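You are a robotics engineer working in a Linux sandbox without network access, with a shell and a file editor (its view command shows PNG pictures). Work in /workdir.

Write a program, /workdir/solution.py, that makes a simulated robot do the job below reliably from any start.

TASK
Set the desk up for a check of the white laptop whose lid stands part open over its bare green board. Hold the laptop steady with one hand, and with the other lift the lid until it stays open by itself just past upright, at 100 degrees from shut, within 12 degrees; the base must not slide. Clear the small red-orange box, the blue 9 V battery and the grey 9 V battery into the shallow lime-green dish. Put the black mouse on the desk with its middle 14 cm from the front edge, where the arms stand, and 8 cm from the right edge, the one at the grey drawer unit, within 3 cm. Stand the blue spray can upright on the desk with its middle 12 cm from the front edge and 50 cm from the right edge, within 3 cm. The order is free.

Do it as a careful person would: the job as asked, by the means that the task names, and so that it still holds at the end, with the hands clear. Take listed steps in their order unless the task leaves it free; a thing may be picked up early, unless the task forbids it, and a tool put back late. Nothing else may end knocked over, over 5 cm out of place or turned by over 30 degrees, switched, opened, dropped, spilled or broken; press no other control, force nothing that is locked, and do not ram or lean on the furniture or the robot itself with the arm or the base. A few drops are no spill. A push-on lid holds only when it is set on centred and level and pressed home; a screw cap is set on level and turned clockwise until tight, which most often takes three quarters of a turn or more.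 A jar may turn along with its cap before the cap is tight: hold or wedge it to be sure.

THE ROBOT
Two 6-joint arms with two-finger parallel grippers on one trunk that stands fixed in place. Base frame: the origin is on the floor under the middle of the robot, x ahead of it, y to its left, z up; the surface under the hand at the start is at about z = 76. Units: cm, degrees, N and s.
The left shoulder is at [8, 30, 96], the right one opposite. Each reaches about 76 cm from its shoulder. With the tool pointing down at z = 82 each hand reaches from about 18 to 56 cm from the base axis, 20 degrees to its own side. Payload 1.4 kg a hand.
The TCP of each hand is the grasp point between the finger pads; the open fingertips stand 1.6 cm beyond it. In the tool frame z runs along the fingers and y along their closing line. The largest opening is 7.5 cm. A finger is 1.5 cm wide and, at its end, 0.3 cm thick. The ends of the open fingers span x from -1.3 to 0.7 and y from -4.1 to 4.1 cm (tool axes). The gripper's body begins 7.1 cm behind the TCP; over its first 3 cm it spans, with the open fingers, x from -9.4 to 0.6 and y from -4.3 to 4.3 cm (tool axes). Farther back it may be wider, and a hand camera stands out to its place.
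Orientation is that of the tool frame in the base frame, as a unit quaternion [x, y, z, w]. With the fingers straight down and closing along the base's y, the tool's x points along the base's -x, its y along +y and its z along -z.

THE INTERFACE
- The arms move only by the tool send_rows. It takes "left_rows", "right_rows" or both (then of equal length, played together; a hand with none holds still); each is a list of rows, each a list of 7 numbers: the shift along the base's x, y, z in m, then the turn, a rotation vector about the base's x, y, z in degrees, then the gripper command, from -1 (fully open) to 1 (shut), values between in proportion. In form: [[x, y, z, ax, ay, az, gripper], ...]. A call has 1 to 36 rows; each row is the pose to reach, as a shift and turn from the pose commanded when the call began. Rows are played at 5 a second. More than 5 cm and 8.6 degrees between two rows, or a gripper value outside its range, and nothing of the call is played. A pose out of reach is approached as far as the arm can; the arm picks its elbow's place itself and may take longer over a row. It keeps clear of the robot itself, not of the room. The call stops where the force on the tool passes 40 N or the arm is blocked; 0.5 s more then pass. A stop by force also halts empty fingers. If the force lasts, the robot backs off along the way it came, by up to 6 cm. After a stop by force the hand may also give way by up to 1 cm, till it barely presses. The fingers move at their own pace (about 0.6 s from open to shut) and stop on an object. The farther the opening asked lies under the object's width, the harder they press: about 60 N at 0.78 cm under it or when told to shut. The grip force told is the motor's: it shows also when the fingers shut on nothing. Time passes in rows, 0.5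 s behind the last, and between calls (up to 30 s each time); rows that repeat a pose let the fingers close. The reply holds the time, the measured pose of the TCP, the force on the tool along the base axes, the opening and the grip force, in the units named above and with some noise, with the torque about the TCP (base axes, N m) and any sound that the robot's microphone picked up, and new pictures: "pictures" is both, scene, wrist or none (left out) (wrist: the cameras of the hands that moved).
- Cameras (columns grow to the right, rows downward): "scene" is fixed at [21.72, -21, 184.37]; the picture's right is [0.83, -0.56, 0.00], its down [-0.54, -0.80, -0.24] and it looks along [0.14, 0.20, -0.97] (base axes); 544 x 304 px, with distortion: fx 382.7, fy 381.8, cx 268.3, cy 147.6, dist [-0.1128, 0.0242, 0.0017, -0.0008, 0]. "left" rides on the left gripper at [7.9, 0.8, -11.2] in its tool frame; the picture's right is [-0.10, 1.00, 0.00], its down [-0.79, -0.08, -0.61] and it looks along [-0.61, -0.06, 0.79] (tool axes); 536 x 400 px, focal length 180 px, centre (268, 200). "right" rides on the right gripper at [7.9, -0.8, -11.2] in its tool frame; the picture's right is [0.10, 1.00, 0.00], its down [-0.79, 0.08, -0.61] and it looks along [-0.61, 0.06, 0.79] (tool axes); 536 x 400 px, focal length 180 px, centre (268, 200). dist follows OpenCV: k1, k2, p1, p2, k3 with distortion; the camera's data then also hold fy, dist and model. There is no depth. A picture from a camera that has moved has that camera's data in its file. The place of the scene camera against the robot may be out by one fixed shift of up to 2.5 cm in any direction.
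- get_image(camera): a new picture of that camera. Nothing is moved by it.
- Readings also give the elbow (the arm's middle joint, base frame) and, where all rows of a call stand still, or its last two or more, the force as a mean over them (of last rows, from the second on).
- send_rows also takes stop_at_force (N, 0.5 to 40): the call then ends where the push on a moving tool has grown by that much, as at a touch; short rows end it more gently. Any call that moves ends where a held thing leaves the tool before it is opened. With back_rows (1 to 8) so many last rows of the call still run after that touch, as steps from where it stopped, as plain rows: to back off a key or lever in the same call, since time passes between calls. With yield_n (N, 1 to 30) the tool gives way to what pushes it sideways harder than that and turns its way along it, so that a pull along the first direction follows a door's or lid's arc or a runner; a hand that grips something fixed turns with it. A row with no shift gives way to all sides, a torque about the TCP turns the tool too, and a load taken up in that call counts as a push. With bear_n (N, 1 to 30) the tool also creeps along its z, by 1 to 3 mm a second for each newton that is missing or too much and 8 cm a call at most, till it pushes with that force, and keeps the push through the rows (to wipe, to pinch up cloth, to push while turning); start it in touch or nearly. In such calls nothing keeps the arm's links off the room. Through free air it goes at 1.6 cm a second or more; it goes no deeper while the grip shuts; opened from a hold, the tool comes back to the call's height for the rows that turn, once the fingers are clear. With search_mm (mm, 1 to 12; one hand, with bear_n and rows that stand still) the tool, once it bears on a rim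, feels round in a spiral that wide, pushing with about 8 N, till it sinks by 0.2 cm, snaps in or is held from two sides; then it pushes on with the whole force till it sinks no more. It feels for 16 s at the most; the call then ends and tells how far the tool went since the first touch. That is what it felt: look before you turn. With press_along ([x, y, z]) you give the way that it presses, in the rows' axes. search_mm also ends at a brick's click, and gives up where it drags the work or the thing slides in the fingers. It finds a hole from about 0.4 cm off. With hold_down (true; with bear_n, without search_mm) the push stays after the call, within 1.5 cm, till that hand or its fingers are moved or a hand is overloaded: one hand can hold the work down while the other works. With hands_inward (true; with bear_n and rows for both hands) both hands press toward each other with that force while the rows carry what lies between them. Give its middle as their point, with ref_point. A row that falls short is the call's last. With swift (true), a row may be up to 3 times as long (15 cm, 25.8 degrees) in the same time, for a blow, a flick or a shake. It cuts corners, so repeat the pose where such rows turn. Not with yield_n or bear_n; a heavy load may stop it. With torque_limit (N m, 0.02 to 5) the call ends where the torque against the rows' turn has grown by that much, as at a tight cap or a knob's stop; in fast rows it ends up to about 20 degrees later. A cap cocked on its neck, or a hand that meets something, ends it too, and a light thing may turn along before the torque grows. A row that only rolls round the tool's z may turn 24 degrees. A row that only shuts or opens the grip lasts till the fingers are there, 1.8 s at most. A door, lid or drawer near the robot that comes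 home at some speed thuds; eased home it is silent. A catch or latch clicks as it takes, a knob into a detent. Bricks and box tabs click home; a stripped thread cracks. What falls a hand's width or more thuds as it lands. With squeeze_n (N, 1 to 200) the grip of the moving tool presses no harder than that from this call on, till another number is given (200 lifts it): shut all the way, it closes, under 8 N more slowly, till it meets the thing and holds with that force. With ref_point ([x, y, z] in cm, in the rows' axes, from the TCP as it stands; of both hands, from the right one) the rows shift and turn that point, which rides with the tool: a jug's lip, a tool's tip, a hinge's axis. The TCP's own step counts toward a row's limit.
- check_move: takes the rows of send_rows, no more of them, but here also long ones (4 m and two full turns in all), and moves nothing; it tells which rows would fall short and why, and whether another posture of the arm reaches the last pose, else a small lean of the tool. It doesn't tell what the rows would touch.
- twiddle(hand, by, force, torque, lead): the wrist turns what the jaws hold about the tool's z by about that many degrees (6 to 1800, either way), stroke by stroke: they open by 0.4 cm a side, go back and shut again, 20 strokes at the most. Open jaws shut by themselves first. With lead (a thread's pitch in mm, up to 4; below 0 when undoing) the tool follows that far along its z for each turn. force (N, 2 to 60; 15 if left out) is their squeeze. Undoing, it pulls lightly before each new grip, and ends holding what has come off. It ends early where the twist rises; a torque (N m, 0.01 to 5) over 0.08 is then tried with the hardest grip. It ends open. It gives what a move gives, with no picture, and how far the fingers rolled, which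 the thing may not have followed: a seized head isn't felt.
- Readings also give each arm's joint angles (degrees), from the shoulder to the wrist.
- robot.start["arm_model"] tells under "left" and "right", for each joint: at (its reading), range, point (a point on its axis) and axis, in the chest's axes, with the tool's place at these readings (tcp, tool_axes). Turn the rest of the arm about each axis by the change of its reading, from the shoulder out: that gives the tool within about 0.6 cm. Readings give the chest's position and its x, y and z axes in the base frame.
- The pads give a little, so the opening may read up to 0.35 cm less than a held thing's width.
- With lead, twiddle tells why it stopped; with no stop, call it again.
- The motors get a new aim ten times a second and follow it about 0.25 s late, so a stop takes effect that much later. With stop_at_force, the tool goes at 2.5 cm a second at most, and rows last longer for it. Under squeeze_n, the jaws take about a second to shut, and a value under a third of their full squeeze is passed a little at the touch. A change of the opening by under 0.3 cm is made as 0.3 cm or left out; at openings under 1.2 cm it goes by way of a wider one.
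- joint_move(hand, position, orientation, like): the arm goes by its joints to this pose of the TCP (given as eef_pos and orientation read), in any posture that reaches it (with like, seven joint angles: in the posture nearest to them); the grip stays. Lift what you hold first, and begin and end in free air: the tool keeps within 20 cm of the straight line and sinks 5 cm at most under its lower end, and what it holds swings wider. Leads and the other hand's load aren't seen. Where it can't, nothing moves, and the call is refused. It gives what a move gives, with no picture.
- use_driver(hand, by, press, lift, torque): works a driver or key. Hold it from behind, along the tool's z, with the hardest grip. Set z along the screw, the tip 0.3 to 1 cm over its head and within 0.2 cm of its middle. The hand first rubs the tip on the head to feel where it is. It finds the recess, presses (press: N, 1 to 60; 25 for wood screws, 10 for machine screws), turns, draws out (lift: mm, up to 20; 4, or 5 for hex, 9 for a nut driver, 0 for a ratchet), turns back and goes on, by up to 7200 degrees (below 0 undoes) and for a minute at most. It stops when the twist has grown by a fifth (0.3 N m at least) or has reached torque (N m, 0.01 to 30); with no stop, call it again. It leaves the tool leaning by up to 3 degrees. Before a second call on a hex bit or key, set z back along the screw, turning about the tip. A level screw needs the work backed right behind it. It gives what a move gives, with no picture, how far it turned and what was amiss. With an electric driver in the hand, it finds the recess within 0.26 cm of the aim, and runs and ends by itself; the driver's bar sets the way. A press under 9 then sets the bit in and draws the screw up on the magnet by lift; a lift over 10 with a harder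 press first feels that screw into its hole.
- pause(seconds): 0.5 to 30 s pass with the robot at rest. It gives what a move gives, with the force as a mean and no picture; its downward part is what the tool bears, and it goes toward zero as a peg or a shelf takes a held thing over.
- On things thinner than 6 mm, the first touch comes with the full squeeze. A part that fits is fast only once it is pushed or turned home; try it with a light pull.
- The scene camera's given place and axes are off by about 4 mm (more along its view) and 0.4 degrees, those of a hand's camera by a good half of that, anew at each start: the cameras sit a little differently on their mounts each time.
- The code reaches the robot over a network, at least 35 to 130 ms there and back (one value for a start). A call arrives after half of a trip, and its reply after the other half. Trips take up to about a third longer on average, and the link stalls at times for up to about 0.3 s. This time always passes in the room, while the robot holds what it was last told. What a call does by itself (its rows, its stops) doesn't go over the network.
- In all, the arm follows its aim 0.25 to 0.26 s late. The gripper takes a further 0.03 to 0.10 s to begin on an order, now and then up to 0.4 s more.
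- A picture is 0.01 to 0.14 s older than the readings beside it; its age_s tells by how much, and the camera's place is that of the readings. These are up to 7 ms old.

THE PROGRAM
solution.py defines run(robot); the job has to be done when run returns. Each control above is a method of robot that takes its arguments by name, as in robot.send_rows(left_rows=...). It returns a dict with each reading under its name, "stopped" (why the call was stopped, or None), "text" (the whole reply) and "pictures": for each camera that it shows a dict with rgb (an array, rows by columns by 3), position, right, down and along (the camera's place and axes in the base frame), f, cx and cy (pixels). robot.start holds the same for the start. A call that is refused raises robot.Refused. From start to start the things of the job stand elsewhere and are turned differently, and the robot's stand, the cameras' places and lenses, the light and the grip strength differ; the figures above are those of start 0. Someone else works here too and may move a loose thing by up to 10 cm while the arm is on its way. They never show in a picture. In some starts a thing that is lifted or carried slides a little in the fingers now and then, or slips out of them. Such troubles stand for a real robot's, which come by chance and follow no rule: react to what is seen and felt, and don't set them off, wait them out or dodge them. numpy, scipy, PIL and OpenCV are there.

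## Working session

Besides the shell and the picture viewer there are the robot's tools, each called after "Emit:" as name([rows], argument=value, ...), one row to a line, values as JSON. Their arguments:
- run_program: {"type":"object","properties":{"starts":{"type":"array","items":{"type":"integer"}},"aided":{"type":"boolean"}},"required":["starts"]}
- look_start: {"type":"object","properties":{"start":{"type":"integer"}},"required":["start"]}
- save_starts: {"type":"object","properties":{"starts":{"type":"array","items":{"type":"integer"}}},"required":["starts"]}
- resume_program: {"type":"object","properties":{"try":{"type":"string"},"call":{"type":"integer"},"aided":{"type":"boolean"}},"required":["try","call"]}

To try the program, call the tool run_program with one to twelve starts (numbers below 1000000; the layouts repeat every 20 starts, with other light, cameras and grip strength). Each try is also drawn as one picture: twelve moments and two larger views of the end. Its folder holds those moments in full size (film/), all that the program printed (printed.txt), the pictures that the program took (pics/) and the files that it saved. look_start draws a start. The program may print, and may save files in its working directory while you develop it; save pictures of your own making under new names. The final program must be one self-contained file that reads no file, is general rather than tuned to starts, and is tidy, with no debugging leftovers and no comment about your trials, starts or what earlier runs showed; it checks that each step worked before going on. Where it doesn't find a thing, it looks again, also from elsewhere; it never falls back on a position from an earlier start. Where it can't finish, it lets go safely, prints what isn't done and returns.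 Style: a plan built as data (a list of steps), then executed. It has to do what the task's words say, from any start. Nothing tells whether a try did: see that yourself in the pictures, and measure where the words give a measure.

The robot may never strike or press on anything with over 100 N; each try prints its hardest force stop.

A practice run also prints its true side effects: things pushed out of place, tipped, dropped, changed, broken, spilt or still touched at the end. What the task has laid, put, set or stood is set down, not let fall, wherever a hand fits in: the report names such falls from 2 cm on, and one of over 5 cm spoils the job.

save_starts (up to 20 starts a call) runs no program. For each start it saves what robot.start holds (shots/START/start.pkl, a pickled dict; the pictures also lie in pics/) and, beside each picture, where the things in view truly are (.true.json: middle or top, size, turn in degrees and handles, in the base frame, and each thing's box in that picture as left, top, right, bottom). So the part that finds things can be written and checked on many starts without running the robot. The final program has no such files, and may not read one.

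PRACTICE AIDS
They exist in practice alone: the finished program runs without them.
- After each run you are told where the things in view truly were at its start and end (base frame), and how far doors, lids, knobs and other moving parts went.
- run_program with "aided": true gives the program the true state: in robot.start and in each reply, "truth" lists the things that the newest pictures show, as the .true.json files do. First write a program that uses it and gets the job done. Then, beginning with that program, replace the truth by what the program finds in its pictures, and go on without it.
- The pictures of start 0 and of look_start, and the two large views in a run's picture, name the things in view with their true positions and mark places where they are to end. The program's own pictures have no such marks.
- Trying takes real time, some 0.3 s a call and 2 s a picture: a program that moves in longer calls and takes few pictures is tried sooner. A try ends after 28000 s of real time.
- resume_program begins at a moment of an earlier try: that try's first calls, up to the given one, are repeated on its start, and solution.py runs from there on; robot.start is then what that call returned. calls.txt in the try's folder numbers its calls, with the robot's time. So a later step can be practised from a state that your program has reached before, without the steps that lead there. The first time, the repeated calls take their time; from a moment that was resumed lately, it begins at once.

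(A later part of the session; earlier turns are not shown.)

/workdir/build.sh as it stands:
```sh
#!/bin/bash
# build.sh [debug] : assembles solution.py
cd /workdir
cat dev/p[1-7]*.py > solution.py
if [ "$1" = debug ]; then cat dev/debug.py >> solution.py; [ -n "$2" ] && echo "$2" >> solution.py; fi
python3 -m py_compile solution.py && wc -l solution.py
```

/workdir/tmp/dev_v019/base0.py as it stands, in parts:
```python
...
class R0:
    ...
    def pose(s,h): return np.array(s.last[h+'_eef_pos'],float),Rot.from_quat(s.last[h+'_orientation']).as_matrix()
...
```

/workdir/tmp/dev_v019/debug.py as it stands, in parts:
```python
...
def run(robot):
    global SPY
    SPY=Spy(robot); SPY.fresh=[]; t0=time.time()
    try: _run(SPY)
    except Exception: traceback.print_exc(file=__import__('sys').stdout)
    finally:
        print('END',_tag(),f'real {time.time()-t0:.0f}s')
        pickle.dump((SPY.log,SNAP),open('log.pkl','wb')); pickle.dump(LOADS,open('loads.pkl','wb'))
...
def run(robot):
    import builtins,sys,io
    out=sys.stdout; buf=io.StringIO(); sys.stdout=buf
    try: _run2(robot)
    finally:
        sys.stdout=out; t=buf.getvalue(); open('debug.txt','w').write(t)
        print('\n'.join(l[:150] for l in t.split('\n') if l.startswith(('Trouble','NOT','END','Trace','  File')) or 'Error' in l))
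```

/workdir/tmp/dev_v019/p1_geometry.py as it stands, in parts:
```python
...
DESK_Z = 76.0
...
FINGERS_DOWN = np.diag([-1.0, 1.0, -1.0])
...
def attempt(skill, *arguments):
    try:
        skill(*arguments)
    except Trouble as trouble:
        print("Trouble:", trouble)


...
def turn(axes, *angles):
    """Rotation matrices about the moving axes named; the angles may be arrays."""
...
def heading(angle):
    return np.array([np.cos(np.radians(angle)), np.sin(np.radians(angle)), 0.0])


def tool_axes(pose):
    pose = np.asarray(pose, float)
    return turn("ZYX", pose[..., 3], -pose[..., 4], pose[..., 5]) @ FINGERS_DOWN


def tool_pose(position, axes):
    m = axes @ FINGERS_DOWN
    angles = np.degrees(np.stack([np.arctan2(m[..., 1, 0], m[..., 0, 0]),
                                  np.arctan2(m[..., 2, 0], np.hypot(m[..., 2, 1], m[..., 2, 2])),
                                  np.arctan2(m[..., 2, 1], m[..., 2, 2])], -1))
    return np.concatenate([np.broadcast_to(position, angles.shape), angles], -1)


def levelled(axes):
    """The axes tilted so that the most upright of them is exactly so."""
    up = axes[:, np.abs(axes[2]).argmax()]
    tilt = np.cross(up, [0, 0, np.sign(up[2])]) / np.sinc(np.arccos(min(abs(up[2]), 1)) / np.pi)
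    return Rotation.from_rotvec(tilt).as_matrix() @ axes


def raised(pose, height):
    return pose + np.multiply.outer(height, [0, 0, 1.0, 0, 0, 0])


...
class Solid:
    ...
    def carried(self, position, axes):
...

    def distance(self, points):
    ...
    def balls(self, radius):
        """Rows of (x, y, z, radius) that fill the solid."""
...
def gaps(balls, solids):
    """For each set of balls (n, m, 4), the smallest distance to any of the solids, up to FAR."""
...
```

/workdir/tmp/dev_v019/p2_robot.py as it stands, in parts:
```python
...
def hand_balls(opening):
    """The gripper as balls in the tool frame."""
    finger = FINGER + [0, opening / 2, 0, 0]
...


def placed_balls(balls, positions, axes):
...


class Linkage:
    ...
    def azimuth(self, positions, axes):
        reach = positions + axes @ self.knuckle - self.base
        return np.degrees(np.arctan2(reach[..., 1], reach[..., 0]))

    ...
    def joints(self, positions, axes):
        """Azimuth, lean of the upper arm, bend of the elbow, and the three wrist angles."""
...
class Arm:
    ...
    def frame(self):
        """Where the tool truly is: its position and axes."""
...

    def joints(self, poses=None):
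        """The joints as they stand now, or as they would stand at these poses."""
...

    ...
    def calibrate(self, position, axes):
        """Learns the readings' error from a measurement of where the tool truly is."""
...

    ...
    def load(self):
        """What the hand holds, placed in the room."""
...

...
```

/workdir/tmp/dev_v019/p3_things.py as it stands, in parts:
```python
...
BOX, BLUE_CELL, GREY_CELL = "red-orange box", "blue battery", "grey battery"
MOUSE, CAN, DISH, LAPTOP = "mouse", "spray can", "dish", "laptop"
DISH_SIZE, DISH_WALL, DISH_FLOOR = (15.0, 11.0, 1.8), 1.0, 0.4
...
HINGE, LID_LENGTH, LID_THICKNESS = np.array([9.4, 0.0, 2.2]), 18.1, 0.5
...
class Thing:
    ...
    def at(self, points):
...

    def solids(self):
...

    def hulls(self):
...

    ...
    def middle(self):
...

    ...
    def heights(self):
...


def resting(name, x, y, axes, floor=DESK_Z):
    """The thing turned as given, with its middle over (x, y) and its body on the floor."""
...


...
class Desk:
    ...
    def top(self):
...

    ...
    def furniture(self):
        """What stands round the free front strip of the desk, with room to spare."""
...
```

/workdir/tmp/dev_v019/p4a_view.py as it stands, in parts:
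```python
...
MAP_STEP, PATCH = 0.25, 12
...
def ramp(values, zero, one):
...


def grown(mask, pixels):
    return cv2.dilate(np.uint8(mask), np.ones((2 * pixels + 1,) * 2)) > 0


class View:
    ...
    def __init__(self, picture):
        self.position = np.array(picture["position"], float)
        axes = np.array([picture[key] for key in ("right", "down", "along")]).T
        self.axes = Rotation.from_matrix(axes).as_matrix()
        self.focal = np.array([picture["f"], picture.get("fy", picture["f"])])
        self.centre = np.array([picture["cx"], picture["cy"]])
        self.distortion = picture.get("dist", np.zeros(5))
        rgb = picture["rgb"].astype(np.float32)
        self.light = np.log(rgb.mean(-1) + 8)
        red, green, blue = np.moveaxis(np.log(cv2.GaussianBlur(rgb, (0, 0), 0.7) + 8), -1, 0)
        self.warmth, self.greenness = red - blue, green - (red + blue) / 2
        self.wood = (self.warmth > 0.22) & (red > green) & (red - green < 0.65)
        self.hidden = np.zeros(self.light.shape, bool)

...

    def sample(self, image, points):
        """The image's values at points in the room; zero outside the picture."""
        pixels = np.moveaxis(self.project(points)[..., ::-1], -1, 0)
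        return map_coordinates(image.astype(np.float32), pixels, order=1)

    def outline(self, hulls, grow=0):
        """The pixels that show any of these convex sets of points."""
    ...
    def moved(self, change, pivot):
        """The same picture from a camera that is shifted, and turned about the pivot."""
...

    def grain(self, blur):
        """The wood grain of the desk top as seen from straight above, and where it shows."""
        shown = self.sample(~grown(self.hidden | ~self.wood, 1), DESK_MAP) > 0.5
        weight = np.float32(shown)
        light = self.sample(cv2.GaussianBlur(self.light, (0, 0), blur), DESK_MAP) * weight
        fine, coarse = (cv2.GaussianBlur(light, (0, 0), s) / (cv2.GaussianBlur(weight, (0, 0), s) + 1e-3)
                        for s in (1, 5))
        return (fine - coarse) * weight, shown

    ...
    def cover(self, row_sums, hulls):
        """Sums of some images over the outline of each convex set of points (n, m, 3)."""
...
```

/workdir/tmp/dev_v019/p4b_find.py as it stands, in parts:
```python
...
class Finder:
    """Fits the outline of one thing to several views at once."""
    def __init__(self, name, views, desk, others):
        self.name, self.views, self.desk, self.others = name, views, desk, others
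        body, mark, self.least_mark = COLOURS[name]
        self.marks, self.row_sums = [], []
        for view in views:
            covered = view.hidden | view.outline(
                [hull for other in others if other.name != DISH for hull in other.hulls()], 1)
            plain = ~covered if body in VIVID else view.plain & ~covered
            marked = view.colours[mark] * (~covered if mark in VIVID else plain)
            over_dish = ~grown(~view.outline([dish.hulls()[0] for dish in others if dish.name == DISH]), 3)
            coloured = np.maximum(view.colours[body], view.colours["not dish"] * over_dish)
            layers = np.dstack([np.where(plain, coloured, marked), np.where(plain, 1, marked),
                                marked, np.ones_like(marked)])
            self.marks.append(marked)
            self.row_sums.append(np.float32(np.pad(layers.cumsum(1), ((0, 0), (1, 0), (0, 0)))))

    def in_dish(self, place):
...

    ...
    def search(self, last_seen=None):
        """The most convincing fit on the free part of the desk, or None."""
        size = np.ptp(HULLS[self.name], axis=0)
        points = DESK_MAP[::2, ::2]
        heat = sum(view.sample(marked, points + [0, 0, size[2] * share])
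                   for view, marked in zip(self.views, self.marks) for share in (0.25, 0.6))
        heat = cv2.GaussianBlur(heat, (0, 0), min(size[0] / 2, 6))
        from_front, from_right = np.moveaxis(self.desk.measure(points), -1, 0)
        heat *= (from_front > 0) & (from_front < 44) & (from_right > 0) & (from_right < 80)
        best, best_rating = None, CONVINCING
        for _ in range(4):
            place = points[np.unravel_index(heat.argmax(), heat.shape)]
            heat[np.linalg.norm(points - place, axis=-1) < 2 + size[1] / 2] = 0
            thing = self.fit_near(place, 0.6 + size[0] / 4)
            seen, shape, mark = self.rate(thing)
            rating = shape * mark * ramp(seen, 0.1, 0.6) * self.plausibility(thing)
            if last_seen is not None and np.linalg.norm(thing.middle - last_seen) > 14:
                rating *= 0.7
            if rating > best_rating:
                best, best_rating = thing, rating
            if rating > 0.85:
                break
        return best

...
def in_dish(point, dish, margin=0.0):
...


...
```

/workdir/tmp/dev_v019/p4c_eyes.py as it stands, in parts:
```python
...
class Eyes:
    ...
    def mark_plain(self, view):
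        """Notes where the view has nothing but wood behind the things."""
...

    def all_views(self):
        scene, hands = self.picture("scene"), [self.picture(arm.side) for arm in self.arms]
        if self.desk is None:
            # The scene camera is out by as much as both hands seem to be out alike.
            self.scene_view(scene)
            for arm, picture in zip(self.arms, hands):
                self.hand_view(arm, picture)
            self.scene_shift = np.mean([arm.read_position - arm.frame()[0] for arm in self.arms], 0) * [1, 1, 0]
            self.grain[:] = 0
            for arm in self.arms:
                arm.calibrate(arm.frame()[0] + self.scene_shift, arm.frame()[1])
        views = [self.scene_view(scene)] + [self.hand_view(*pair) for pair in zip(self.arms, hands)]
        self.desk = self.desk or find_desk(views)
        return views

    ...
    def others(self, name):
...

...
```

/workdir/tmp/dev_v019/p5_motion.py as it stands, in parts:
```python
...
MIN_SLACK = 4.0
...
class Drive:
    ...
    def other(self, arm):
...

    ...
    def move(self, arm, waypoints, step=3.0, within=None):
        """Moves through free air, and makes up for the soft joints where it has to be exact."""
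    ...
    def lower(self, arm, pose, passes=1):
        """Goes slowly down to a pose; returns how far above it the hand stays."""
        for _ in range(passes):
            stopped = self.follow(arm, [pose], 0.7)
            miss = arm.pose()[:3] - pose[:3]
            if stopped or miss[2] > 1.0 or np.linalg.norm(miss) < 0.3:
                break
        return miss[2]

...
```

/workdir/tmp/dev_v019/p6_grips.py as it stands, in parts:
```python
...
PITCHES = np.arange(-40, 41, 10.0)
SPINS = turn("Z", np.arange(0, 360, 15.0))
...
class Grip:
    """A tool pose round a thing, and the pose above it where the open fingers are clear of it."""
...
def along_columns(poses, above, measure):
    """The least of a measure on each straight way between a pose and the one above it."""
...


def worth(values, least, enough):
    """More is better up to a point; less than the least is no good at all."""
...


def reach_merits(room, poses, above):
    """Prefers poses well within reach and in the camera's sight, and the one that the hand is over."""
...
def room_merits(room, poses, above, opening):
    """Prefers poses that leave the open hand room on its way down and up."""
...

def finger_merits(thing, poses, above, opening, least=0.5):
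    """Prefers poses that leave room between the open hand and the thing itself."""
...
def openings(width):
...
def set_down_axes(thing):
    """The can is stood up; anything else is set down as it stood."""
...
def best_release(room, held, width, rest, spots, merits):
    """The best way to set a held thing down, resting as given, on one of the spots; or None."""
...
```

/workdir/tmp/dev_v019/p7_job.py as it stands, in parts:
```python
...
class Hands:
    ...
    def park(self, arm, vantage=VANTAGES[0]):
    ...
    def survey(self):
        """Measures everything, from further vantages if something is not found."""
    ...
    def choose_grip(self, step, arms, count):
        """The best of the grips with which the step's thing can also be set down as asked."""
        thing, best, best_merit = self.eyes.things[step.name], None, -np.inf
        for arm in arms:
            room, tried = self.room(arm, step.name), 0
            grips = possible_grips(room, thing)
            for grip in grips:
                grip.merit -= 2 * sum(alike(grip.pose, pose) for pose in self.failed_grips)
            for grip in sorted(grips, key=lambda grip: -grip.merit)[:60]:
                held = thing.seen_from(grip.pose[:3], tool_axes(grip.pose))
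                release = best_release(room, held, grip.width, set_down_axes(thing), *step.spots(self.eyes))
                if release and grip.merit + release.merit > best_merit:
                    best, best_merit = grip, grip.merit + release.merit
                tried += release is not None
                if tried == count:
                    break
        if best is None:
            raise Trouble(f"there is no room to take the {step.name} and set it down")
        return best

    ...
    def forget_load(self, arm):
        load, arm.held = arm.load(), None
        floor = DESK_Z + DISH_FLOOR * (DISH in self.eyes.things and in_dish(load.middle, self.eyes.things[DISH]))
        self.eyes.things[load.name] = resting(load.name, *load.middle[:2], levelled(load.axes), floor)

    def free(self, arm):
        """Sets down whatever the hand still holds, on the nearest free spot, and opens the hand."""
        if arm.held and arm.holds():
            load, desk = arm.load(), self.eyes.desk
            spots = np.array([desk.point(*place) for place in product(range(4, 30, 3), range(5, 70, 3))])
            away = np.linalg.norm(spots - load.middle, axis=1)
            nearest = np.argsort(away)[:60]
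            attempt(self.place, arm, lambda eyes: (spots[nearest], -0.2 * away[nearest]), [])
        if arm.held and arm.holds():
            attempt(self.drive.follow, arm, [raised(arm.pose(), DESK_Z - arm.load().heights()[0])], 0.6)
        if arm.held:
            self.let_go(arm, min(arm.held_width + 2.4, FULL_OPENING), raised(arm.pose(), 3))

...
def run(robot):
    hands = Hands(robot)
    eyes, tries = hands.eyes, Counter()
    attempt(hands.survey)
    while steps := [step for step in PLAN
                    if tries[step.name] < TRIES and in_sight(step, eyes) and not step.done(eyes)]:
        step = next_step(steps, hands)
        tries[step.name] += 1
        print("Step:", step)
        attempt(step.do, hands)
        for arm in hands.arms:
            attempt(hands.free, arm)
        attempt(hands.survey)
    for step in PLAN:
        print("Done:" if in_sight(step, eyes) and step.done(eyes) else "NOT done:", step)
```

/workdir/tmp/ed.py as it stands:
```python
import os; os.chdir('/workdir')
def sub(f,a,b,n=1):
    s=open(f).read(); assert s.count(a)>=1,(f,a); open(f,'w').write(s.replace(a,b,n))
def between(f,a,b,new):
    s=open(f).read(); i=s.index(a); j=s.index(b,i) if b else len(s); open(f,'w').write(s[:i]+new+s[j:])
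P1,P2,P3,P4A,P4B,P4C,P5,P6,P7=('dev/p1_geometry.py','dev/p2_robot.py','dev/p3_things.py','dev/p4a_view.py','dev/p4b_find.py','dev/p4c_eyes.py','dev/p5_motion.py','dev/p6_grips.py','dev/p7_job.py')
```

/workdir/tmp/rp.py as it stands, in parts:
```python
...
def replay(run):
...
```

```bash
cd /workdir; awk 'length>100 {print FILENAME":"FNR": "$0}' dev/p[1-7]*.py | sed 's/^dev\///'
```

```text
p2_robot.py:54:         self.limits = np.array([(-100, 100), lean, (self.crank + 15, elbow[1]), tip, (-70, 70), spin])
p2_robot.py:71:         knuckle = ((positions + axes @ self.knuckle - self.base)[:, None] @ turn("Z", azimuth))[:, 0]
p2_robot.py:95:         axes = turn("ZYXZ", joints[:, 0], joints[:, 1:4].sum(1) - 180, *joints[:, 4:].T) @ FINGERS_DOWN
p3_things.py:104:     return thing.carried(np.array([x, y, floor]) - [*thing.middle[:2], thing.heights()[0]], np.eye(3))
p4a_view.py:46:         bent = np.stack([2 * p1 * x * y + p2 * (r + 2 * x * x), 2 * p2 * x * y + p1 * (r + 2 * y * y)], -1)
p4a_view.py:47:         return (flat * (1 + r * (k1 + r * (k2 + r * k3)))[..., None] + bent) * self.focal + self.centre
p4a_view.py:85:         fine, coarse = (cv2.GaussianBlur(light, (0, 0), s) / (cv2.GaussianBlur(weight, (0, 0), s) + 1e-3)
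p4a_view.py:120:         left, right = (cv2.remap(row_sums, np.float32(np.clip(side + 0.5, 0, row_sums.shape[1] - 1)),
p4a_view.py:129:     """Pairs of desk points: where the view places a patch of grain, and where the reference does."""
p4a_view.py:136:         fit = cv2.matchTemplate(reference[i - wide:i + wide + 1, j - wide:j + wide + 1], grain[patch],
p4b_find.py:7: COLOURS = {LAPTOP: ("cool", "board", 0.03), DISH: ("lime", "lime", 0.5), CAN: ("cool", "violet", 0.08),
p4b_find.py:19:     points = points + np.random.default_rng(0).uniform(-0.5, 0.5, points.shape) * [MAP_STEP, MAP_STEP, 0]
p4b_find.py:52:             over_dish = ~grown(~view.outline([dish.hulls()[0] for dish in others if dish.name == DISH]), 3)
p4b_find.py:60:         return any(in_dish(np.r_[place[:2], DESK_Z], dish) for dish in self.others if dish.name == DISH)
p4b_find.py:75:         weights = [np.linalg.norm(thing.middle - view.position) / view.focal[0] for view in self.views]
p4b_find.py:82:         scores = 2 * whole[0] - whole[1] - (wider - whole)[0] - np.linalg.norm(changes[:, :3], axis=1)
p4b_find.py:89:         """The share of the thing seen in the best view, and how well its shape and its mark show."""
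p4b_find.py:91:         framed = [view.sample(np.ones_like(view.light), thing.hulls()[0]).mean() for view in self.views]
p4b_find.py:96:         shape = ramp(body / judged, 0.3, 0.92) * ramp(apart, 0, 0.6) * ramp(max(seen - borne_out), 0.8, 0.55)
p4b_find.py:216:         return laptop.at(HINGE + (points + [0, 0, LID_THICKNESS / 2]) @ turn("Y", angles).transpose(0, 2, 1))
p4c_eyes.py:38:             arm.calibrate(position + change[:3], Rotation.from_rotvec(change[3:], degrees=True).as_matrix() @ axes)
p4c_eyes.py:54:             self.scene_shift = np.mean([arm.read_position - arm.frame()[0] for arm in self.arms], 0) * [1, 1, 0]
p4c_eyes.py:90:         finder = Finder(arm.held.name, [self.mark_plain(view)], self.desk, self.others(arm.held.name))
p4c_eyes.py:126:         return [solid for thing in self.others(without) for solid in thing.solids()] + self.desk.furniture()
p4c_eyes.py:133:             margins = np.minimum(margins, base.distance(points * [1, 1, 0] + [0, 0, base.centre[2]]))
p5_motion.py:6: # The soft joints press by aiming beyond what they touch; much farther, and the arm counts as blocked.
p5_motion.py:76:         """The smallest distance to anything, for each pose; only the fingers may near the desk top."""
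p5_motion.py:86:         return np.minimum.reduce([gaps(hand, self.solids + self.robot), gaps(links, self.solids), as_read,
p5_motion.py:90:         """Waypoints to the goal that keep the wanted distance from everything, or as much as can be.
p5_motion.py:186:         """Keeps a point of the tool pressed on what it touches, with the force or as near as can be."""
p6_grips.py:75:     """Prefers poses well within reach and in the camera's sight, and the one that the hand is over."""
p6_grips.py:86:     return 2 * worth(along_columns(poses, above, lambda p: room.gaps(p, hand_balls(opening))), 0.3, 1.4)
p6_grips.py:92:         return gaps(placed_balls(hand_balls(opening), column[:, :3], tool_axes(column)), thing.solids())
p6_grips.py:105:         poses = np.array([(*point, yaw, pitch, 0) for point, yaw, pitch in product(points, yaws, PITCHES)])
p6_grips.py:115:                                + finger_merits(thing, poses, above, opening) for opening in openings(width)])
p6_grips.py:116:             grips += [Grip(room.arm, poses[k], above[k], openings(width)[best], totals[best, k], width)
p6_grips.py:133:     poses = (tool_pose(SPINS @ position, SPINS @ axes) + np.c_[spots, 0 * spots][:, None]).reshape(-1, 6)
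p6_grips.py:135:     apart = gaps(placed_balls(held.balls(), poses[:, :3], tool_axes(poses)), room.solids + room.robot)
p6_grips.py:136:     merits = merits.repeat(len(SPINS)) + reach_merits(room, poses, above) + 3 * worth(apart, 0.3, 1.3)
p6_grips.py:142:                        + finger_merits(thing, upon, over, opening, -np.inf) for opening in openings(width)])
p6_grips.py:174:     merits = (merits + 0.2 * worth(along_columns(poses, raised(poses, 4), room.slack), MIN_SLACK, 10)
p6_grips.py:182:     """Poses for the shut fingers: just short of the lid's edge, then under it at each of the angles."""
p7_job.py:6: VANTAGES = np.array([(31, 35, 100, -58, 30, 0), (33, 22, 100, -25, 15, 0), (38, 19, 98, -85, 10, 0)], float)
p7_job.py:31:         route = self.room(arm).route(goal, hand_balls(max(arm.jaws, arm.opening)), 1.2 if within else 2.5)
p7_job.py:44:             self.drive.move(arm, [raised(pose, 5), np.r_[min(pose[0], 34), pose[1], 100, 0, 10, 0], goal])
p7_job.py:71:                 release = best_release(room, held, grip.width, set_down_axes(thing), *step.spots(self.eyes))
p7_job.py:125:         """Carries the load in short legs, till it is there or a look shows that something has moved."""
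p7_job.py:172:         floor = DESK_Z + DISH_FLOOR * (DISH in self.eyes.things and in_dish(load.middle, self.eyes.things[DISH]))
p7_job.py:173:         self.eyes.things[load.name] = resting(load.name, *load.middle[:2], levelled(load.axes), floor)
p7_job.py:179:             spots = np.array([desk.point(*place) for place in product(range(4, 30, 3), range(5, 70, 3))])
p7_job.py:184:             attempt(self.drive.follow, arm, [raised(arm.pose(), DESK_Z - arm.load().heights()[0])], 0.6)
p7_job.py:263:         spots = dish.at(list(product(np.linspace(-4.4, 4.4, 17), np.linspace(-2.4, 2.4, 5), [DISH_FLOOR])))
p7_job.py:279:         return f"stand the {self.name} {self.from_front} cm from the front and {self.from_right} cm from the right"
p7_job.py:282:         offsets = np.array([reach * heading(angle) for reach in (0.7, 1.4) for angle in range(0, 360, 45)]
p7_job.py:284:         return eyes.desk.point(self.from_front, self.from_right) + offsets, -2.5 * np.linalg.norm(offsets, axis=1)
```

```bash
cd /workdir/tmp; cat > tidy1.py <<'E'
from ed import *
sub(P2,'''        self.limits = np.array([(-100, 100), lean, (self.crank + 15, elbow[1]), tip, (-70, 70), spin])''',
'''        elbow = (self.crank + 15, elbow[1])
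        self.limits = np.array([(-100, 100), lean, elbow, tip, (-70, 70), spin])''')
sub(P2,'''        knuckle = ((positions + axes @ self.knuckle - self.base)[:, None] @ turn("Z", azimuth))[:, 0]''',
'''        reach = positions + axes @ self.knuckle - self.base
        knuckle = (reach[:, None] @ turn("Z", azimuth))[:, 0]''')
sub(P2,'''        axes = turn("ZYXZ", joints[:, 0], joints[:, 1:4].sum(1) - 180, *joints[:, 4:].T) @ FINGERS_DOWN''',
'''        tip = joints[:, 1:4].sum(1) - 180
        axes = turn("ZYXZ", joints[:, 0], tip, *joints[:, 4:].T) @ FINGERS_DOWN''')
sub(P3,'''    return thing.carried(np.array([x, y, floor]) - [*thing.middle[:2], thing.heights()[0]], np.eye(3))''',
'''    foot = np.r_[thing.middle[:2], thing.heights()[0]]
    return thing.carried([x, y, floor] - foot, np.eye(3))''')
sub(P4A,'''        bent = np.stack([2 * p1 * x * y + p2 * (r + 2 * x * x), 2 * p2 * x * y + p1 * (r + 2 * y * y)], -1)
        return (flat * (1 + r * (k1 + r * (k2 + r * k3)))[..., None] + bent) * self.focal + self.centre''',
'''        radial = flat * (1 + r * (k1 + r * (k2 + r * k3)))[..., None]
        tangential = np.stack([2 * p1 * x * y + p2 * (r + 2 * x * x),
                               2 * p2 * x * y + p1 * (r + 2 * y * y)], -1)
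        return (radial + tangential) * self.focal + self.centre''')
sub(P4A,'''        fine, coarse = (cv2.GaussianBlur(light, (0, 0), s) / (cv2.GaussianBlur(weight, (0, 0), s) + 1e-3)
                        for s in (1, 5))''','''        fine, coarse = (blurred(light, s) / (blurred(weight, s) + 1e-3) for s in (1, 5))''')
sub(P4A,'''def grown(mask''','''def blurred(image, pixels):
    return cv2.GaussianBlur(image, (0, 0), pixels)


def grown(mask''')
sub(P4A,'cv2.GaussianBlur(rgb, (0, 0), 0.7)','blurred(rgb, 0.7)')
sub(P4A,'cv2.GaussianBlur(self.light, (0, 0), blur)','blurred(self.light, blur)')
sub(P4B,'cv2.GaussianBlur(heat, (0, 0), min(size[0] / 2, 6))','blurred(heat, min(size[0] / 2, 6))')
sub(P4A,'''        left, right = (cv2.remap(row_sums, np.float32(np.clip(side + 0.5, 0, row_sums.shape[1] - 1)),
                                 np.float32(rows), cv2.INTER_LINEAR)
                       for side in (np.where(crossed, columns, 1e6).min(-1),
                                    np.where(crossed, columns, -1e6).max(-1)))''',
'''        sides = np.where(crossed, columns, 1e6).min(-1), np.where(crossed, columns, -1e6).max(-1)
        left, right = (cv2.remap(row_sums, np.float32(side), np.float32(rows), cv2.INTER_LINEAR)
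                       for side in np.clip(np.array(sides) + 0.5, 0, row_sums.shape[1] - 1))''')
sub(P4A,'''    """Pairs of desk points: where the view places a patch of grain, and where the reference does."""''',
'''    """Pairs of desk points: where the view and where the reference place a patch of grain."""''')
sub(P4A,'''        fit = cv2.matchTemplate(reference[i - wide:i + wide + 1, j - wide:j + wide + 1], grain[patch],
                                cv2.TM_CCOEFF_NORMED)''','''        around = np.s_[i - wide:i + wide + 1, j - wide:j + wide + 1]
        fit = cv2.matchTemplate(reference[around], grain[patch], cv2.TM_CCOEFF_NORMED)''')
between(P4B,'COLOURS = {','VIVID =','''COLOURS = {
    LAPTOP: ("cool", "board", 0.03),
    DISH: ("lime", "lime", 0.5),
    CAN: ("cool", "violet", 0.08),
    MOUSE: ("cool", "black", 0.4),
    BOX: ("red", "red", 0.18),
    BLUE_CELL: ("cool", "blue", 0.12),
    GREY_CELL: ("cool", "grey", 0.3),
}
''')
sub(P4B,'''    points = points + np.random.default_rng(0).uniform(-0.5, 0.5, points.shape) * [MAP_STEP, MAP_STEP, 0]''',
'''    points += np.random.default_rng(0).uniform(-0.5, 0.5, points.shape) * [MAP_STEP, MAP_STEP, 0]''')
sub(P4B,'''        self.name, self.views, self.desk, self.others = name, views, desk, others
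''','''        self.name, self.views, self.desk = name, views, desk
        self.dishes = [other for other in others if other.name == DISH]
''')
sub(P4B,'''~view.outline([dish.hulls()[0] for dish in others if dish.name == DISH]), 3)''','''~view.outline([dish.hulls()[0] for dish in self.dishes]), 3)''')
sub(P4B,'''for dish in self.others if dish.name == DISH)''','''for dish in self.dishes)''')
sub(P4B,'''        weights = [np.linalg.norm(thing.middle - view.position) / view.focal[0] for view in self.views]
        return np.array([weight * view.cover(sums, hulls)
                         for weight, view, sums in zip(weights, self.views, self.row_sums)])''',
'''        return np.array([view.pixel_size(thing.middle) * view.cover(sums, hulls)
                         for view, sums in zip(self.views, self.row_sums)])''')
sub(P4A,'''    def sample(self, image, points):''','''    def pixel_size(self, point):
        return np.linalg.norm(point - self.position) / self.focal[0]

    def sample(self, image, points):''')
sub(P4B,'''        scores = 2 * whole[0] - whole[1] - (wider - whole)[0] - np.linalg.norm(changes[:, :3], axis=1)''',
'''        shifts = np.linalg.norm(changes[:, :3], axis=1)
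        scores = 2 * whole[0] - whole[1] - (wider - whole)[0] - shifts''')
sub(P4B,'''"""The share of the thing seen in the best view, and how well its shape and its mark show."""''',
'''"""The share of the thing seen in the best view, and how well its shape and mark show."""''')
sub(P4B,'''        framed = [view.sample(np.ones_like(view.light), thing.hulls()[0]).mean() for view in self.views]''',
'''        hull = thing.hulls()[0]
        framed = [view.sample(np.ones_like(view.light), hull).mean() for view in self.views]''')
sub(P4B,'''        shape = ramp(body / judged, 0.3, 0.92) * ramp(apart, 0, 0.6) * ramp(max(seen - borne_out), 0.8, 0.55)''',
'''        unrefuted = ramp(max(seen - borne_out), 0.8, 0.55)
        shape = ramp(body / judged, 0.3, 0.92) * ramp(apart, 0, 0.6) * unrefuted''')
sub(P4B,'''        return laptop.at(HINGE + (points + [0, 0, LID_THICKNESS / 2]) @ turn("Y", angles).transpose(0, 2, 1))''',
'''        points[:, 2] = LID_THICKNESS / 2
        return laptop.at(HINGE + points @ turn("Y", angles).transpose(0, 2, 1))''')
sub(P4C,'''            arm.calibrate(position + change[:3], Rotation.from_rotvec(change[3:], degrees=True).as_matrix() @ axes)''',
'''            rotation = Rotation.from_rotvec(change[3:], degrees=True).as_matrix()
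            arm.calibrate(position + change[:3], rotation @ axes)''')
sub(P4C,'''            self.scene_shift = np.mean([arm.read_position - arm.frame()[0] for arm in self.arms], 0) * [1, 1, 0]''',
'''            errors = [arm.read_position - arm.frame()[0] for arm in self.arms]
            self.scene_shift = np.mean(errors, 0) * [1, 1, 0]''')
sub(P4C,'''        finder = Finder(arm.held.name, [self.mark_plain(view)], self.desk, self.others(arm.held.name))''',
'''        name = arm.held.name
        finder = Finder(name, [self.mark_plain(view)], self.desk, self.others(name))''')
sub(P4C,'''        return [solid for thing in self.others(without) for solid in thing.solids()] + self.desk.furniture()''',
'''        solids = [solid for thing in self.others(without) for solid in thing.solids()]
        return solids + self.desk.furniture()''')
sub(P4C,'''            margins = np.minimum(margins, base.distance(points * [1, 1, 0] + [0, 0, base.centre[2]]))''',
'''            beside = points * [1, 1, 0] + [0, 0, base.centre[2]]
            margins = np.minimum(margins, base.distance(beside))''')
sub(P5,'''# The soft joints press by aiming beyond what they touch; much farther, and the arm counts as blocked.''',
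'''# The soft joints press by aiming beyond what they touch; farther, and the arm counts as blocked.''')
sub(P5,'''"""The smallest distance to anything, for each pose; only the fingers may near the desk top."""''',
'''"""The least distance to anything, for each pose; only the fingers may near the desk top."""''' if 0 else '''"""The least distance to anything, for each pose; only the fingers may near the desk."""''')
sub(P5,'''        return np.minimum.reduce([gaps(hand, self.solids + self.robot), gaps(links, self.solids), as_read,
                                  apart - 2, (bulk[..., 2] - bulk[..., 3]).min(1) - DESK_Z])''',
'''        over_desk = (bulk[..., 2] - bulk[..., 3]).min(1) - DESK_Z
        return np.minimum.reduce([gaps(hand, self.solids + self.robot), gaps(links, self.solids),
                                  as_read, apart - 2, over_desk])''')
sub(P5,'''"""Waypoints to the goal that keep the wanted distance from everything, or as much as can be.''',
'''"""Waypoints to the goal that keep the wanted distance from everything, or nearly so.''')
sub(P5,'''"""Keeps a point of the tool pressed on what it touches, with the force or as near as can be."""''',
'''"""Keeps a point of the tool pressed on what it touches, with up to this force."""''')
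sub(P6,'''"""Prefers poses well within reach and in the camera's sight, and the one that the hand is over."""''',
'''"""Prefers poses well within reach and in the camera's sight, and the one under the hand."""''')
sub(P6,'''    return 2 * worth(along_columns(poses, above, lambda p: room.gaps(p, hand_balls(opening))), 0.3, 1.4)''',
'''    balls = hand_balls(opening)
    return 2 * worth(along_columns(poses, above, lambda column: room.gaps(column, balls)), 0.3, 1.4)''')
sub(P6,'''        return gaps(placed_balls(hand_balls(opening), column[:, :3], tool_axes(column)), thing.solids())''',
'''        hand = placed_balls(hand_balls(opening), column[:, :3], tool_axes(column))
        return gaps(hand, thing.solids())''')
sub(P6,'''        poses = np.array([(*point, yaw, pitch, 0) for point, yaw, pitch in product(points, yaws, PITCHES)])''',
'''        poses = np.array([(*point, *angles) for point, *angles in product(points, yaws, PITCHES, [0])])''' if 0 else
'''        poses = np.array([(*point, yaw, pitch, 0)
                          for point, yaw, pitch in product(points, yaws, PITCHES)])''')
sub(P6,'''                               + finger_merits(thing, poses, above, opening) for opening in openings(width)])
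            grips += [Grip(room.arm, poses[k], above[k], openings(width)[best], totals[best, k], width)
                      for k, best in enumerate(totals.argmax(0)) if totals[best, k] > -np.inf]''',
'''                               + finger_merits(thing, poses, above, opening)
                               for opening in openings(width)])
            grips += [Grip(room.arm, poses[k], above[k], openings(width)[i], totals[i, k], width)
                      for k, i in enumerate(totals.argmax(0)) if totals[i, k] > -np.inf]''')
sub(P6,'''    poses = (tool_pose(SPINS @ position, SPINS @ axes) + np.c_[spots, 0 * spots][:, None]).reshape(-1, 6)''',
'''    spun = tool_pose(SPINS @ position, SPINS @ axes)
    poses = (spun + np.c_[spots, 0 * spots][:, None]).reshape(-1, 6)''')
sub(P6,'''    apart = gaps(placed_balls(held.balls(), poses[:, :3], tool_axes(poses)), room.solids + room.robot)
    merits = merits.repeat(len(SPINS)) + reach_merits(room, poses, above) + 3 * worth(apart, 0.3, 1.3)''',
'''    loads = placed_balls(held.balls(), poses[:, :3], tool_axes(poses))
    merits = (merits.repeat(len(SPINS)) + reach_merits(room, poses, above)
              + 3 * worth(gaps(loads, room.solids + room.robot), 0.3, 1.3))''')
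sub(P6,'''                       + finger_merits(thing, upon, over, opening, -np.inf) for opening in openings(width)])''',
'''                       + finger_merits(thing, upon, over, opening, -np.inf)
                       for opening in openings(width)])''')
sub(P6,'''    merits = (merits + 0.2 * worth(along_columns(poses, raised(poses, 4), room.slack), MIN_SLACK, 10)
              + room_merits(room, poses, raised(poses, 4), 0))''',
'''    above = raised(poses, 4)
    merits = (merits + 0.2 * worth(along_columns(poses, above, room.slack), MIN_SLACK, 10)
              + room_merits(room, poses, above, 0))''')
sub(P6,'''"""Poses for the shut fingers: just short of the lid's edge, then under it at each of the angles."""''',
'''"""Poses for the shut fingers: just short of the lid's edge, then under it at each angle."""''')
sub(P7,'''VANTAGES = np.array([(31, 35, 100, -58, 30, 0), (33, 22, 100, -25, 15, 0), (38, 19, 98, -85, 10, 0)], float)''',
'''VANTAGES = np.array([(31, 35, 100, -58, 30, 0),
                     (33, 22, 100, -25, 15, 0),
                     (38, 19, 98, -85, 10, 0)], float)''')
sub(P7,'''        route = self.room(arm).route(goal, hand_balls(max(arm.jaws, arm.opening)), 1.2 if within else 2.5)''',
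'''        balls = hand_balls(max(arm.jaws, arm.opening))
        route = self.room(arm).route(goal, balls, 1.2 if within else 2.5)''')
sub(P7,'''            self.drive.move(arm, [raised(pose, 5), np.r_[min(pose[0], 34), pose[1], 100, 0, 10, 0], goal])''',
'''            drawn_in = np.r_[min(pose[0], 34), pose[1], 100, 0, 10, 0]
            self.drive.move(arm, [raised(pose, 5), drawn_in, goal])''')
sub(P7,'''        for arm in arms:
            room, tried = self.room(arm, step.name), 0''','''        rest, spots = set_down_axes(thing), step.spots(self.eyes)
        for arm in arms:
            room, tried = self.room(arm, step.name), 0''')
sub(P7,'''best_release(room, held, grip.width, set_down_axes(thing), *step.spots(self.eyes))''','''best_release(room, held, grip.width, rest, *spots)''')
sub(P7,'''"""Carries the load in short legs, till it is there or a look shows that something has moved."""''',
'''"""Carries the load in short legs, till it is there or something is seen to have moved."""''')
sub(P7,'''        load, arm.held = arm.load(), None
        floor = DESK_Z + DISH_FLOOR * (DISH in self.eyes.things and in_dish(load.middle, self.eyes.things[DISH]))
        self.eyes.things[load.name] = resting(load.name, *load.middle[:2], levelled(load.axes), floor)''',
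'''        things, load, arm.held = self.eyes.things, arm.load(), None
        floor = DESK_Z + DISH_FLOOR * (DISH in things and in_dish(load.middle, things[DISH]))
        things[load.name] = resting(load.name, *load.middle[:2], levelled(load.axes), floor)''')
sub(P7,'''            load, desk = arm.load(), self.eyes.desk
            spots = np.array([desk.point(*place) for place in product(range(4, 30, 3), range(5, 70, 3))])
            away = np.linalg.norm(spots - load.middle, axis=1)''',
'''            places = product(range(4, 30, 3), range(5, 70, 3))
            spots = np.array([self.eyes.desk.point(*place) for place in places])
            away = np.linalg.norm(spots - arm.load().middle, axis=1)''')
sub(P7,'''            attempt(self.drive.follow, arm, [raised(arm.pose(), DESK_Z - arm.load().heights()[0])], 0.6)''',
'''            on_desk = raised(arm.pose(), DESK_Z - arm.load().heights()[0])
            attempt(self.drive.follow, arm, [on_desk], 0.6)''')
sub(P7,'''        spots = dish.at(list(product(np.linspace(-4.4, 4.4, 17), np.linspace(-2.4, 2.4, 5), [DISH_FLOOR])))''',
'''        places = product(np.linspace(-4.4, 4.4, 17), np.linspace(-2.4, 2.4, 5), [DISH_FLOOR])
        spots = dish.at(list(places))''')
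sub(P7,'''        return f"stand the {self.name} {self.from_front} cm from the front and {self.from_right} cm from the right"''',
'''        return (f"stand the {self.name} {self.from_front} cm from the front edge "
                f"and {self.from_right} cm from the right edge")''')
sub(P7,'''        offsets = np.array([reach * heading(angle) for reach in (0.7, 1.4) for angle in range(0, 360, 45)]
                           + [np.zeros(3)])
        return eyes.desk.point(self.from_front, self.from_right) + offsets, -2.5 * np.linalg.norm(offsets, axis=1)''',
'''        """The place asked for, and spots close round it in case it is cramped."""
        around = [reach * heading(angle) for reach in (0.7, 1.4) for angle in range(0, 360, 45)]
        offsets = np.array([*around, np.zeros(3)])
        spots = eyes.desk.point(self.from_front, self.from_right) + offsets
        return spots, -2.5 * np.linalg.norm(offsets, axis=1)''')
# behaviour
sub(P5,'if stopped or miss[2] > 1.0 or','if stopped or miss[2] > 1.5 or')
sub(P7,'''            for arm in self.arms:
                self.park(arm, vantage)''','''            for arm in self.arms:
                attempt(self.park, arm, vantage)''')
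sub(P7,'''        for arm in self.arms:
            self.park(arm)

    def choose''','''        for arm in self.arms:
            attempt(self.park, arm)

    def choose''')
sub(P7,'''    attempt(hands.survey)
    while''','''    hands.survey()
    while''')
sub(P7,'''        attempt(hands.survey)
    for step''','''        hands.survey()
    for step''')
E
python3 tidy1.py; cd ..; awk 'length>100 {print FILENAME":"FNR": "$0}' dev/p[1-7]*.py; ./build.sh; cat tmp/t13.py; cat tmp/ds.py; cat tmp/rp.py
```

```text
1780 solution.py
# offline planning test with true things, free order; args: start[:seed]
from ds import *
class R:
    Refused=ValueError
def free_spot(E,t):
    return min(gaps(t.balls()[None],E.solids(t.name)+[E.desk.mat()])[0]-1.5,E.desk.measure(t.middle).min()-(6 if t.name==DISH else 2.5))>0 and (t.name==DISH or not in_dish(t.middle,E.things[DISH],-2))
for arg in sys.argv[1:]:
    s,*seed=map(int,arg.split(':'))
    st,T=load(s); r=R(); r.start=st; H=Hands(r); E=H.eyes; E.things,E.desk=truth(T); note=''
    if seed:
        rng=np.random.default_rng(seed[0]*100+s)
        for n in rng.choice([BOX,BLUE_CELL,GREY_CELL,MOUSE,CAN],2,replace=False):
            for _ in range(50):
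                t=E.things[n]; p=t.middle+rng.uniform(3,10)*heading(rng.uniform(0,360)); ax=turn('Z',rng.uniform(0,360))
                if seed[0]>=100: ax=ax@RESTS[n][min(1,len(RESTS[n])-1)]
                if n==CAN and seed[0]>=100: ax=ax@turn('Z',rng.uniform(75,285))
                t=resting(n,*p[:2],ax)
                if free_spot(E,t): E.things[n]=t; note+=f' {n[:4]}@{E.desk.measure(t.middle).round()}'; break
    def put(a,p): a.read_position,a.read_axes=p[:3].copy(),tool_axes(p)
    def go(a,route,step=3,within=None):
        put(a,route[-1]); a.opening=a.jaws if not a.held else a.opening
    H.drive.move=go; H.drive.follow=go
    for a in H.arms: put(a,VANTAGES[0]*MIRROR[a.side])
    out=f'{arg}{note}:'; todo=list(PLAN[:5]); t0=time.time()
    while todo:
      step=next_step(todo,H); todo.remove(step)
      try:
        g=H.choose_grip(step,H.arms,3); a=g.arm; a.jaws=g.opening
        H.travel(a,overhead(H.room(a),g.above)); H.travel(a,g.above,.5); put(a,g.pose); a.opening=g.width; th=E.things.pop(step.name); a.take(th,g.width); put(a,raised(g.pose,carry_height(step.name)))
        rel=best_release(H.room(a),a.held,g.width,set_down_axes(th),*step.spots(E)); over=raised(rel.pose,carry_height(step.name)-(0.4 if step.watched else 0))
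        way=H.room(a).route(over,np.vstack([hand_balls(a.opening),a.held.balls()]),1.4,E.ground); top=max(way[:,2])-max(over[2],a.pose()[2])
        put(a,rel.pose); rm=H.room(a); g1=gaps(a.load().balls()[None],rm.solids)[0]; g2=along_columns(rel.pose[None],rel.above[None],lambda p:rm.gaps(p,hand_balls(rel.opening)))[0]; H.forget_load(a); a.opening=a.jaws=rel.opening; put(a,rel.above); H.park(a)
        out+=f" | {step.name[:4]} {a.side[0]} p{g.pose[4]:.0f} {g.merit:.1f}/{g1:.1f},{g2:.1f},{rel.opening-g.width:.1f}"+(str(((E.things[step.name].middle-E.things[DISH].middle)@E.things[DISH].axes)[:2].round(1)) if step.watched else "")+(f' UP{top:.1f}' if top>.3 else '')
      except Trouble as e:
        out+=f' | TROUBLE {step.name[:4]} {str(e)[9:24]}'
        pickle.dump(({n:(t.position,t.axes,t.lid) for n,t in E.things.items()},(E.desk.corner,E.desk.yaw),step.name,s),open(f'fail_{arg}_{step.name[:4]}.pkl','wb'))
        for a in H.arms:
            if a.held: H.forget_load(a)
            put(a,VANTAGES[0]*MIRROR[a.side])
    print(out,f'{time.time()-t0:.0f}s',flush=True)
import sys; sys.path.insert(0,'/workdir/tmp')
from util import *
import time
exec(''.join(open(f).read() for f in sorted(glob.glob('/workdir/dev/p[1-7]*.py'))))
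def truth(T):
    out={}; cells=[]
    for x in T:
        n=x['name']
        if 'centre' not in x or 'yaw' not in x: continue
        c=x['centre']; m={'small orange box':BOX,'wireless mouse':MOUSE,'green parts dish':DISH,'contact cleaner can':CAN,'opened laptop':LAPTOP}.get(n)
        if m: out[m]=resting(m,c[0],c[1],turn('Z',x['yaw']+{LAPTOP:90,CAN:180}.get(m,0)))
        if n=='9 V battery': cells.append(x)
    lap=out[LAPTOP]; lap.lid=55
    for x in cells:
        m=BLUE_CELL if x['centre'][1]>lap.position[1]+14 else GREY_CELL
        out[m]=resting(m,*x['centre'][:2],turn('Z',x['yaw']))
    return out,Desk(lap.position-[36.2,19.7,0],0.)
def sets():
    "yield (tag, start, reading, {cam:picture}, truth list)"
    for f in sorted(glob.glob('/workdir/runs/006_start*/log.pkl')):
        L=pickle.load(open(f,'rb')); s=int(f.split('start')[1].split('/')[0]); k=0; pics={}
        for n,kw,r in L:
            if n=='send_rows': last=r
            if n=='get_image':
                pics.update(r['pictures'])
                if len(pics)==3: yield f'{s}.{k}',L[0][2],last,pics,load(s)[1]; k+=1; pics={}
def starts(r=range(40)):
    for s in r:
        st,T=load(s); yield f'{s}.s',st,st,st['pictures'],T
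from ds import *
from mont import mont
from zoom import zoom
def replay(run):
    f=sorted(glob.glob(f'/workdir/runs/{run.rstrip("/")}*/log.pkl'),key=len)[0]; return pickle.load(open(f,'rb'))
def snap(L,S,call,k=0):
    s=[x for x in S if x['call']==call][k]
    pics=[(i,c,p) for i,(n,kw,r) in enumerate(L[:call+1]) if n=='get_image' for c,p in r['pictures'].items()][-len(s['views']):]
    V=[]
    for (i,c,p),(pos,ax,hid) in zip(pics,s['views']):
        v=View(p); v.position,v.axes=pos,ax; v.hidden=np.unpackbits(hid)[:v.light.size].reshape(v.light.shape)>0; v.rgb=p['rgb']; v.cam=c; v.call=i; v.truth=L[i][2].get('truth'); v.judge_colours(); V.append(v)
    desk=Desk(*s['desk'])
    for v in V: Eyes.mark_plain(type('E',(),{'desk':desk}),v)
    T={n:Thing(n,*x) for n,x in s['things'].items()}
    return V,desk,T,s['wanted']
def crop(v,point,things=(),img=None,size=14,out=300):
    u=v.project(np.array(point,float)); r=int(size*v.focal[0]/np.linalg.norm(point-v.position)/2)+4; s=out/2/r
    M=np.array([[s,0,out/2-s*u[0]],[0,s,out/2-s*u[1]]])
    im=v.rgb[...,::-1] if img is None else np.uint8(np.dstack([img]*3)*255)
    im=cv2.warpAffine(np.ascontiguousarray(im),M,(out,out),flags=cv2.INTER_CUBIC if img is None else cv2.INTER_NEAREST)
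    for t in things:
        for h in t.hulls(): cv2.polylines(im,[cv2.convexHull(np.int32((v.project(h)@M[:,:2].T+M[:,2])*4))],True,(255,255,0),1,shift=2)
    return im
def rates(f,t):
    whole,wider=(f.sums(t,m)[...,0] for m in(0.,1.)); body,judged,marked,_=whole.sum(0)+1e-3; ring=(wider-whole).sum(0)+1e-3
    return f'mid {t.middle} yaw {t.yaw:.0f} up {t.upright} rate {np.array(f.rate(t))} body {body/judged:.2f} apart {(ring[1]-ring[0])/(ring[1]+.3*(ring[3]-ring[1])):.2f} mark {marked/judged:.2f}'
```

```bash
cd /workdir/tmp; cat > regress.py <<'E'
# replays a logged run against the current code, and reports where the calls first differ
from rp import *
class Stop(BaseException): pass
class Fake:
    Refused=ValueError
    def __init__(s,L): s.L=L; s.i=0; s.start=L[0][2]; s.worst=0
    def __getattr__(s,n):
        def f(**kw):
            s.i+=1
            if s.i>=len(s.L): print('beyond the log'); raise Stop
            m,k,r=s.L[s.i]
            if m!=n or set(k)!=set(kw): print('differs at',s.i,m,n); raise Stop
            for key in k:
                if 'rows' in key:
                    a,b=np.array(k[key]),np.array(kw[key])
                    if a.shape!=b.shape or np.abs(a-b).max()>0.2: print('rows differ at',s.i,a.shape,b.shape); raise Stop
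                    s.worst=max(s.worst,np.abs(a-b).max())
            return r
        return f
L,S=replay(sys.argv[1]); F=Fake(L); t0=time.time()
try: run(F)
except Stop: pass
print('calls',F.i,'of',len(L)-1,'worst',F.worst,f'{time.time()-t0:.0f}s')
E
python3 regress.py 019_start9 & python3 regress.py 019_start35 ; wait
```

```text
Step: put the red-orange box into the dish
Step: put the grey battery into the dish
Step: stand the mouse 14 cm from the front edge and 8 cm from the right edge
Step: stand the spray can 12 cm from the front edge and 50 cm from the right edge
Step: put the blue battery into the dish
Step: hold the laptop and lift its lid to 100 degrees
Done: put the red-orange box into the dish
Done: put the blue battery into the dish
Done: put the grey battery into the dish
Done: stand the mouse 14 cm from the front edge and 8 cm from the right edge
Done: stand the spray can 12 cm from the front edge and 50 cm from the right edge
Done: hold the laptop and lift its lid to 100 degrees
calls 189 of 189 worst 0 64s
Step: put the red-orange box into the dish
Step: put the blue battery into the dish
Step: put the grey battery into the dish
Step: stand the spray can 12 cm from the front edge and 50 cm from the right edge
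Step: stand the mouse 14 cm from the front edge and 8 cm from the right edge
Step: hold the laptop and lift its lid to 100 degrees
Done: put the red-orange box into the dish
Done: put the blue battery into the dish
Done: put the grey battery into the dish
Done: stand the mouse 14 cm from the front edge and 8 cm from the right edge
Done: stand the spray can 12 cm from the front edge and 50 cm from the right edge
Done: hold the laptop and lift its lid to 100 degrees
calls 197 of 197 worst 0 65s
```

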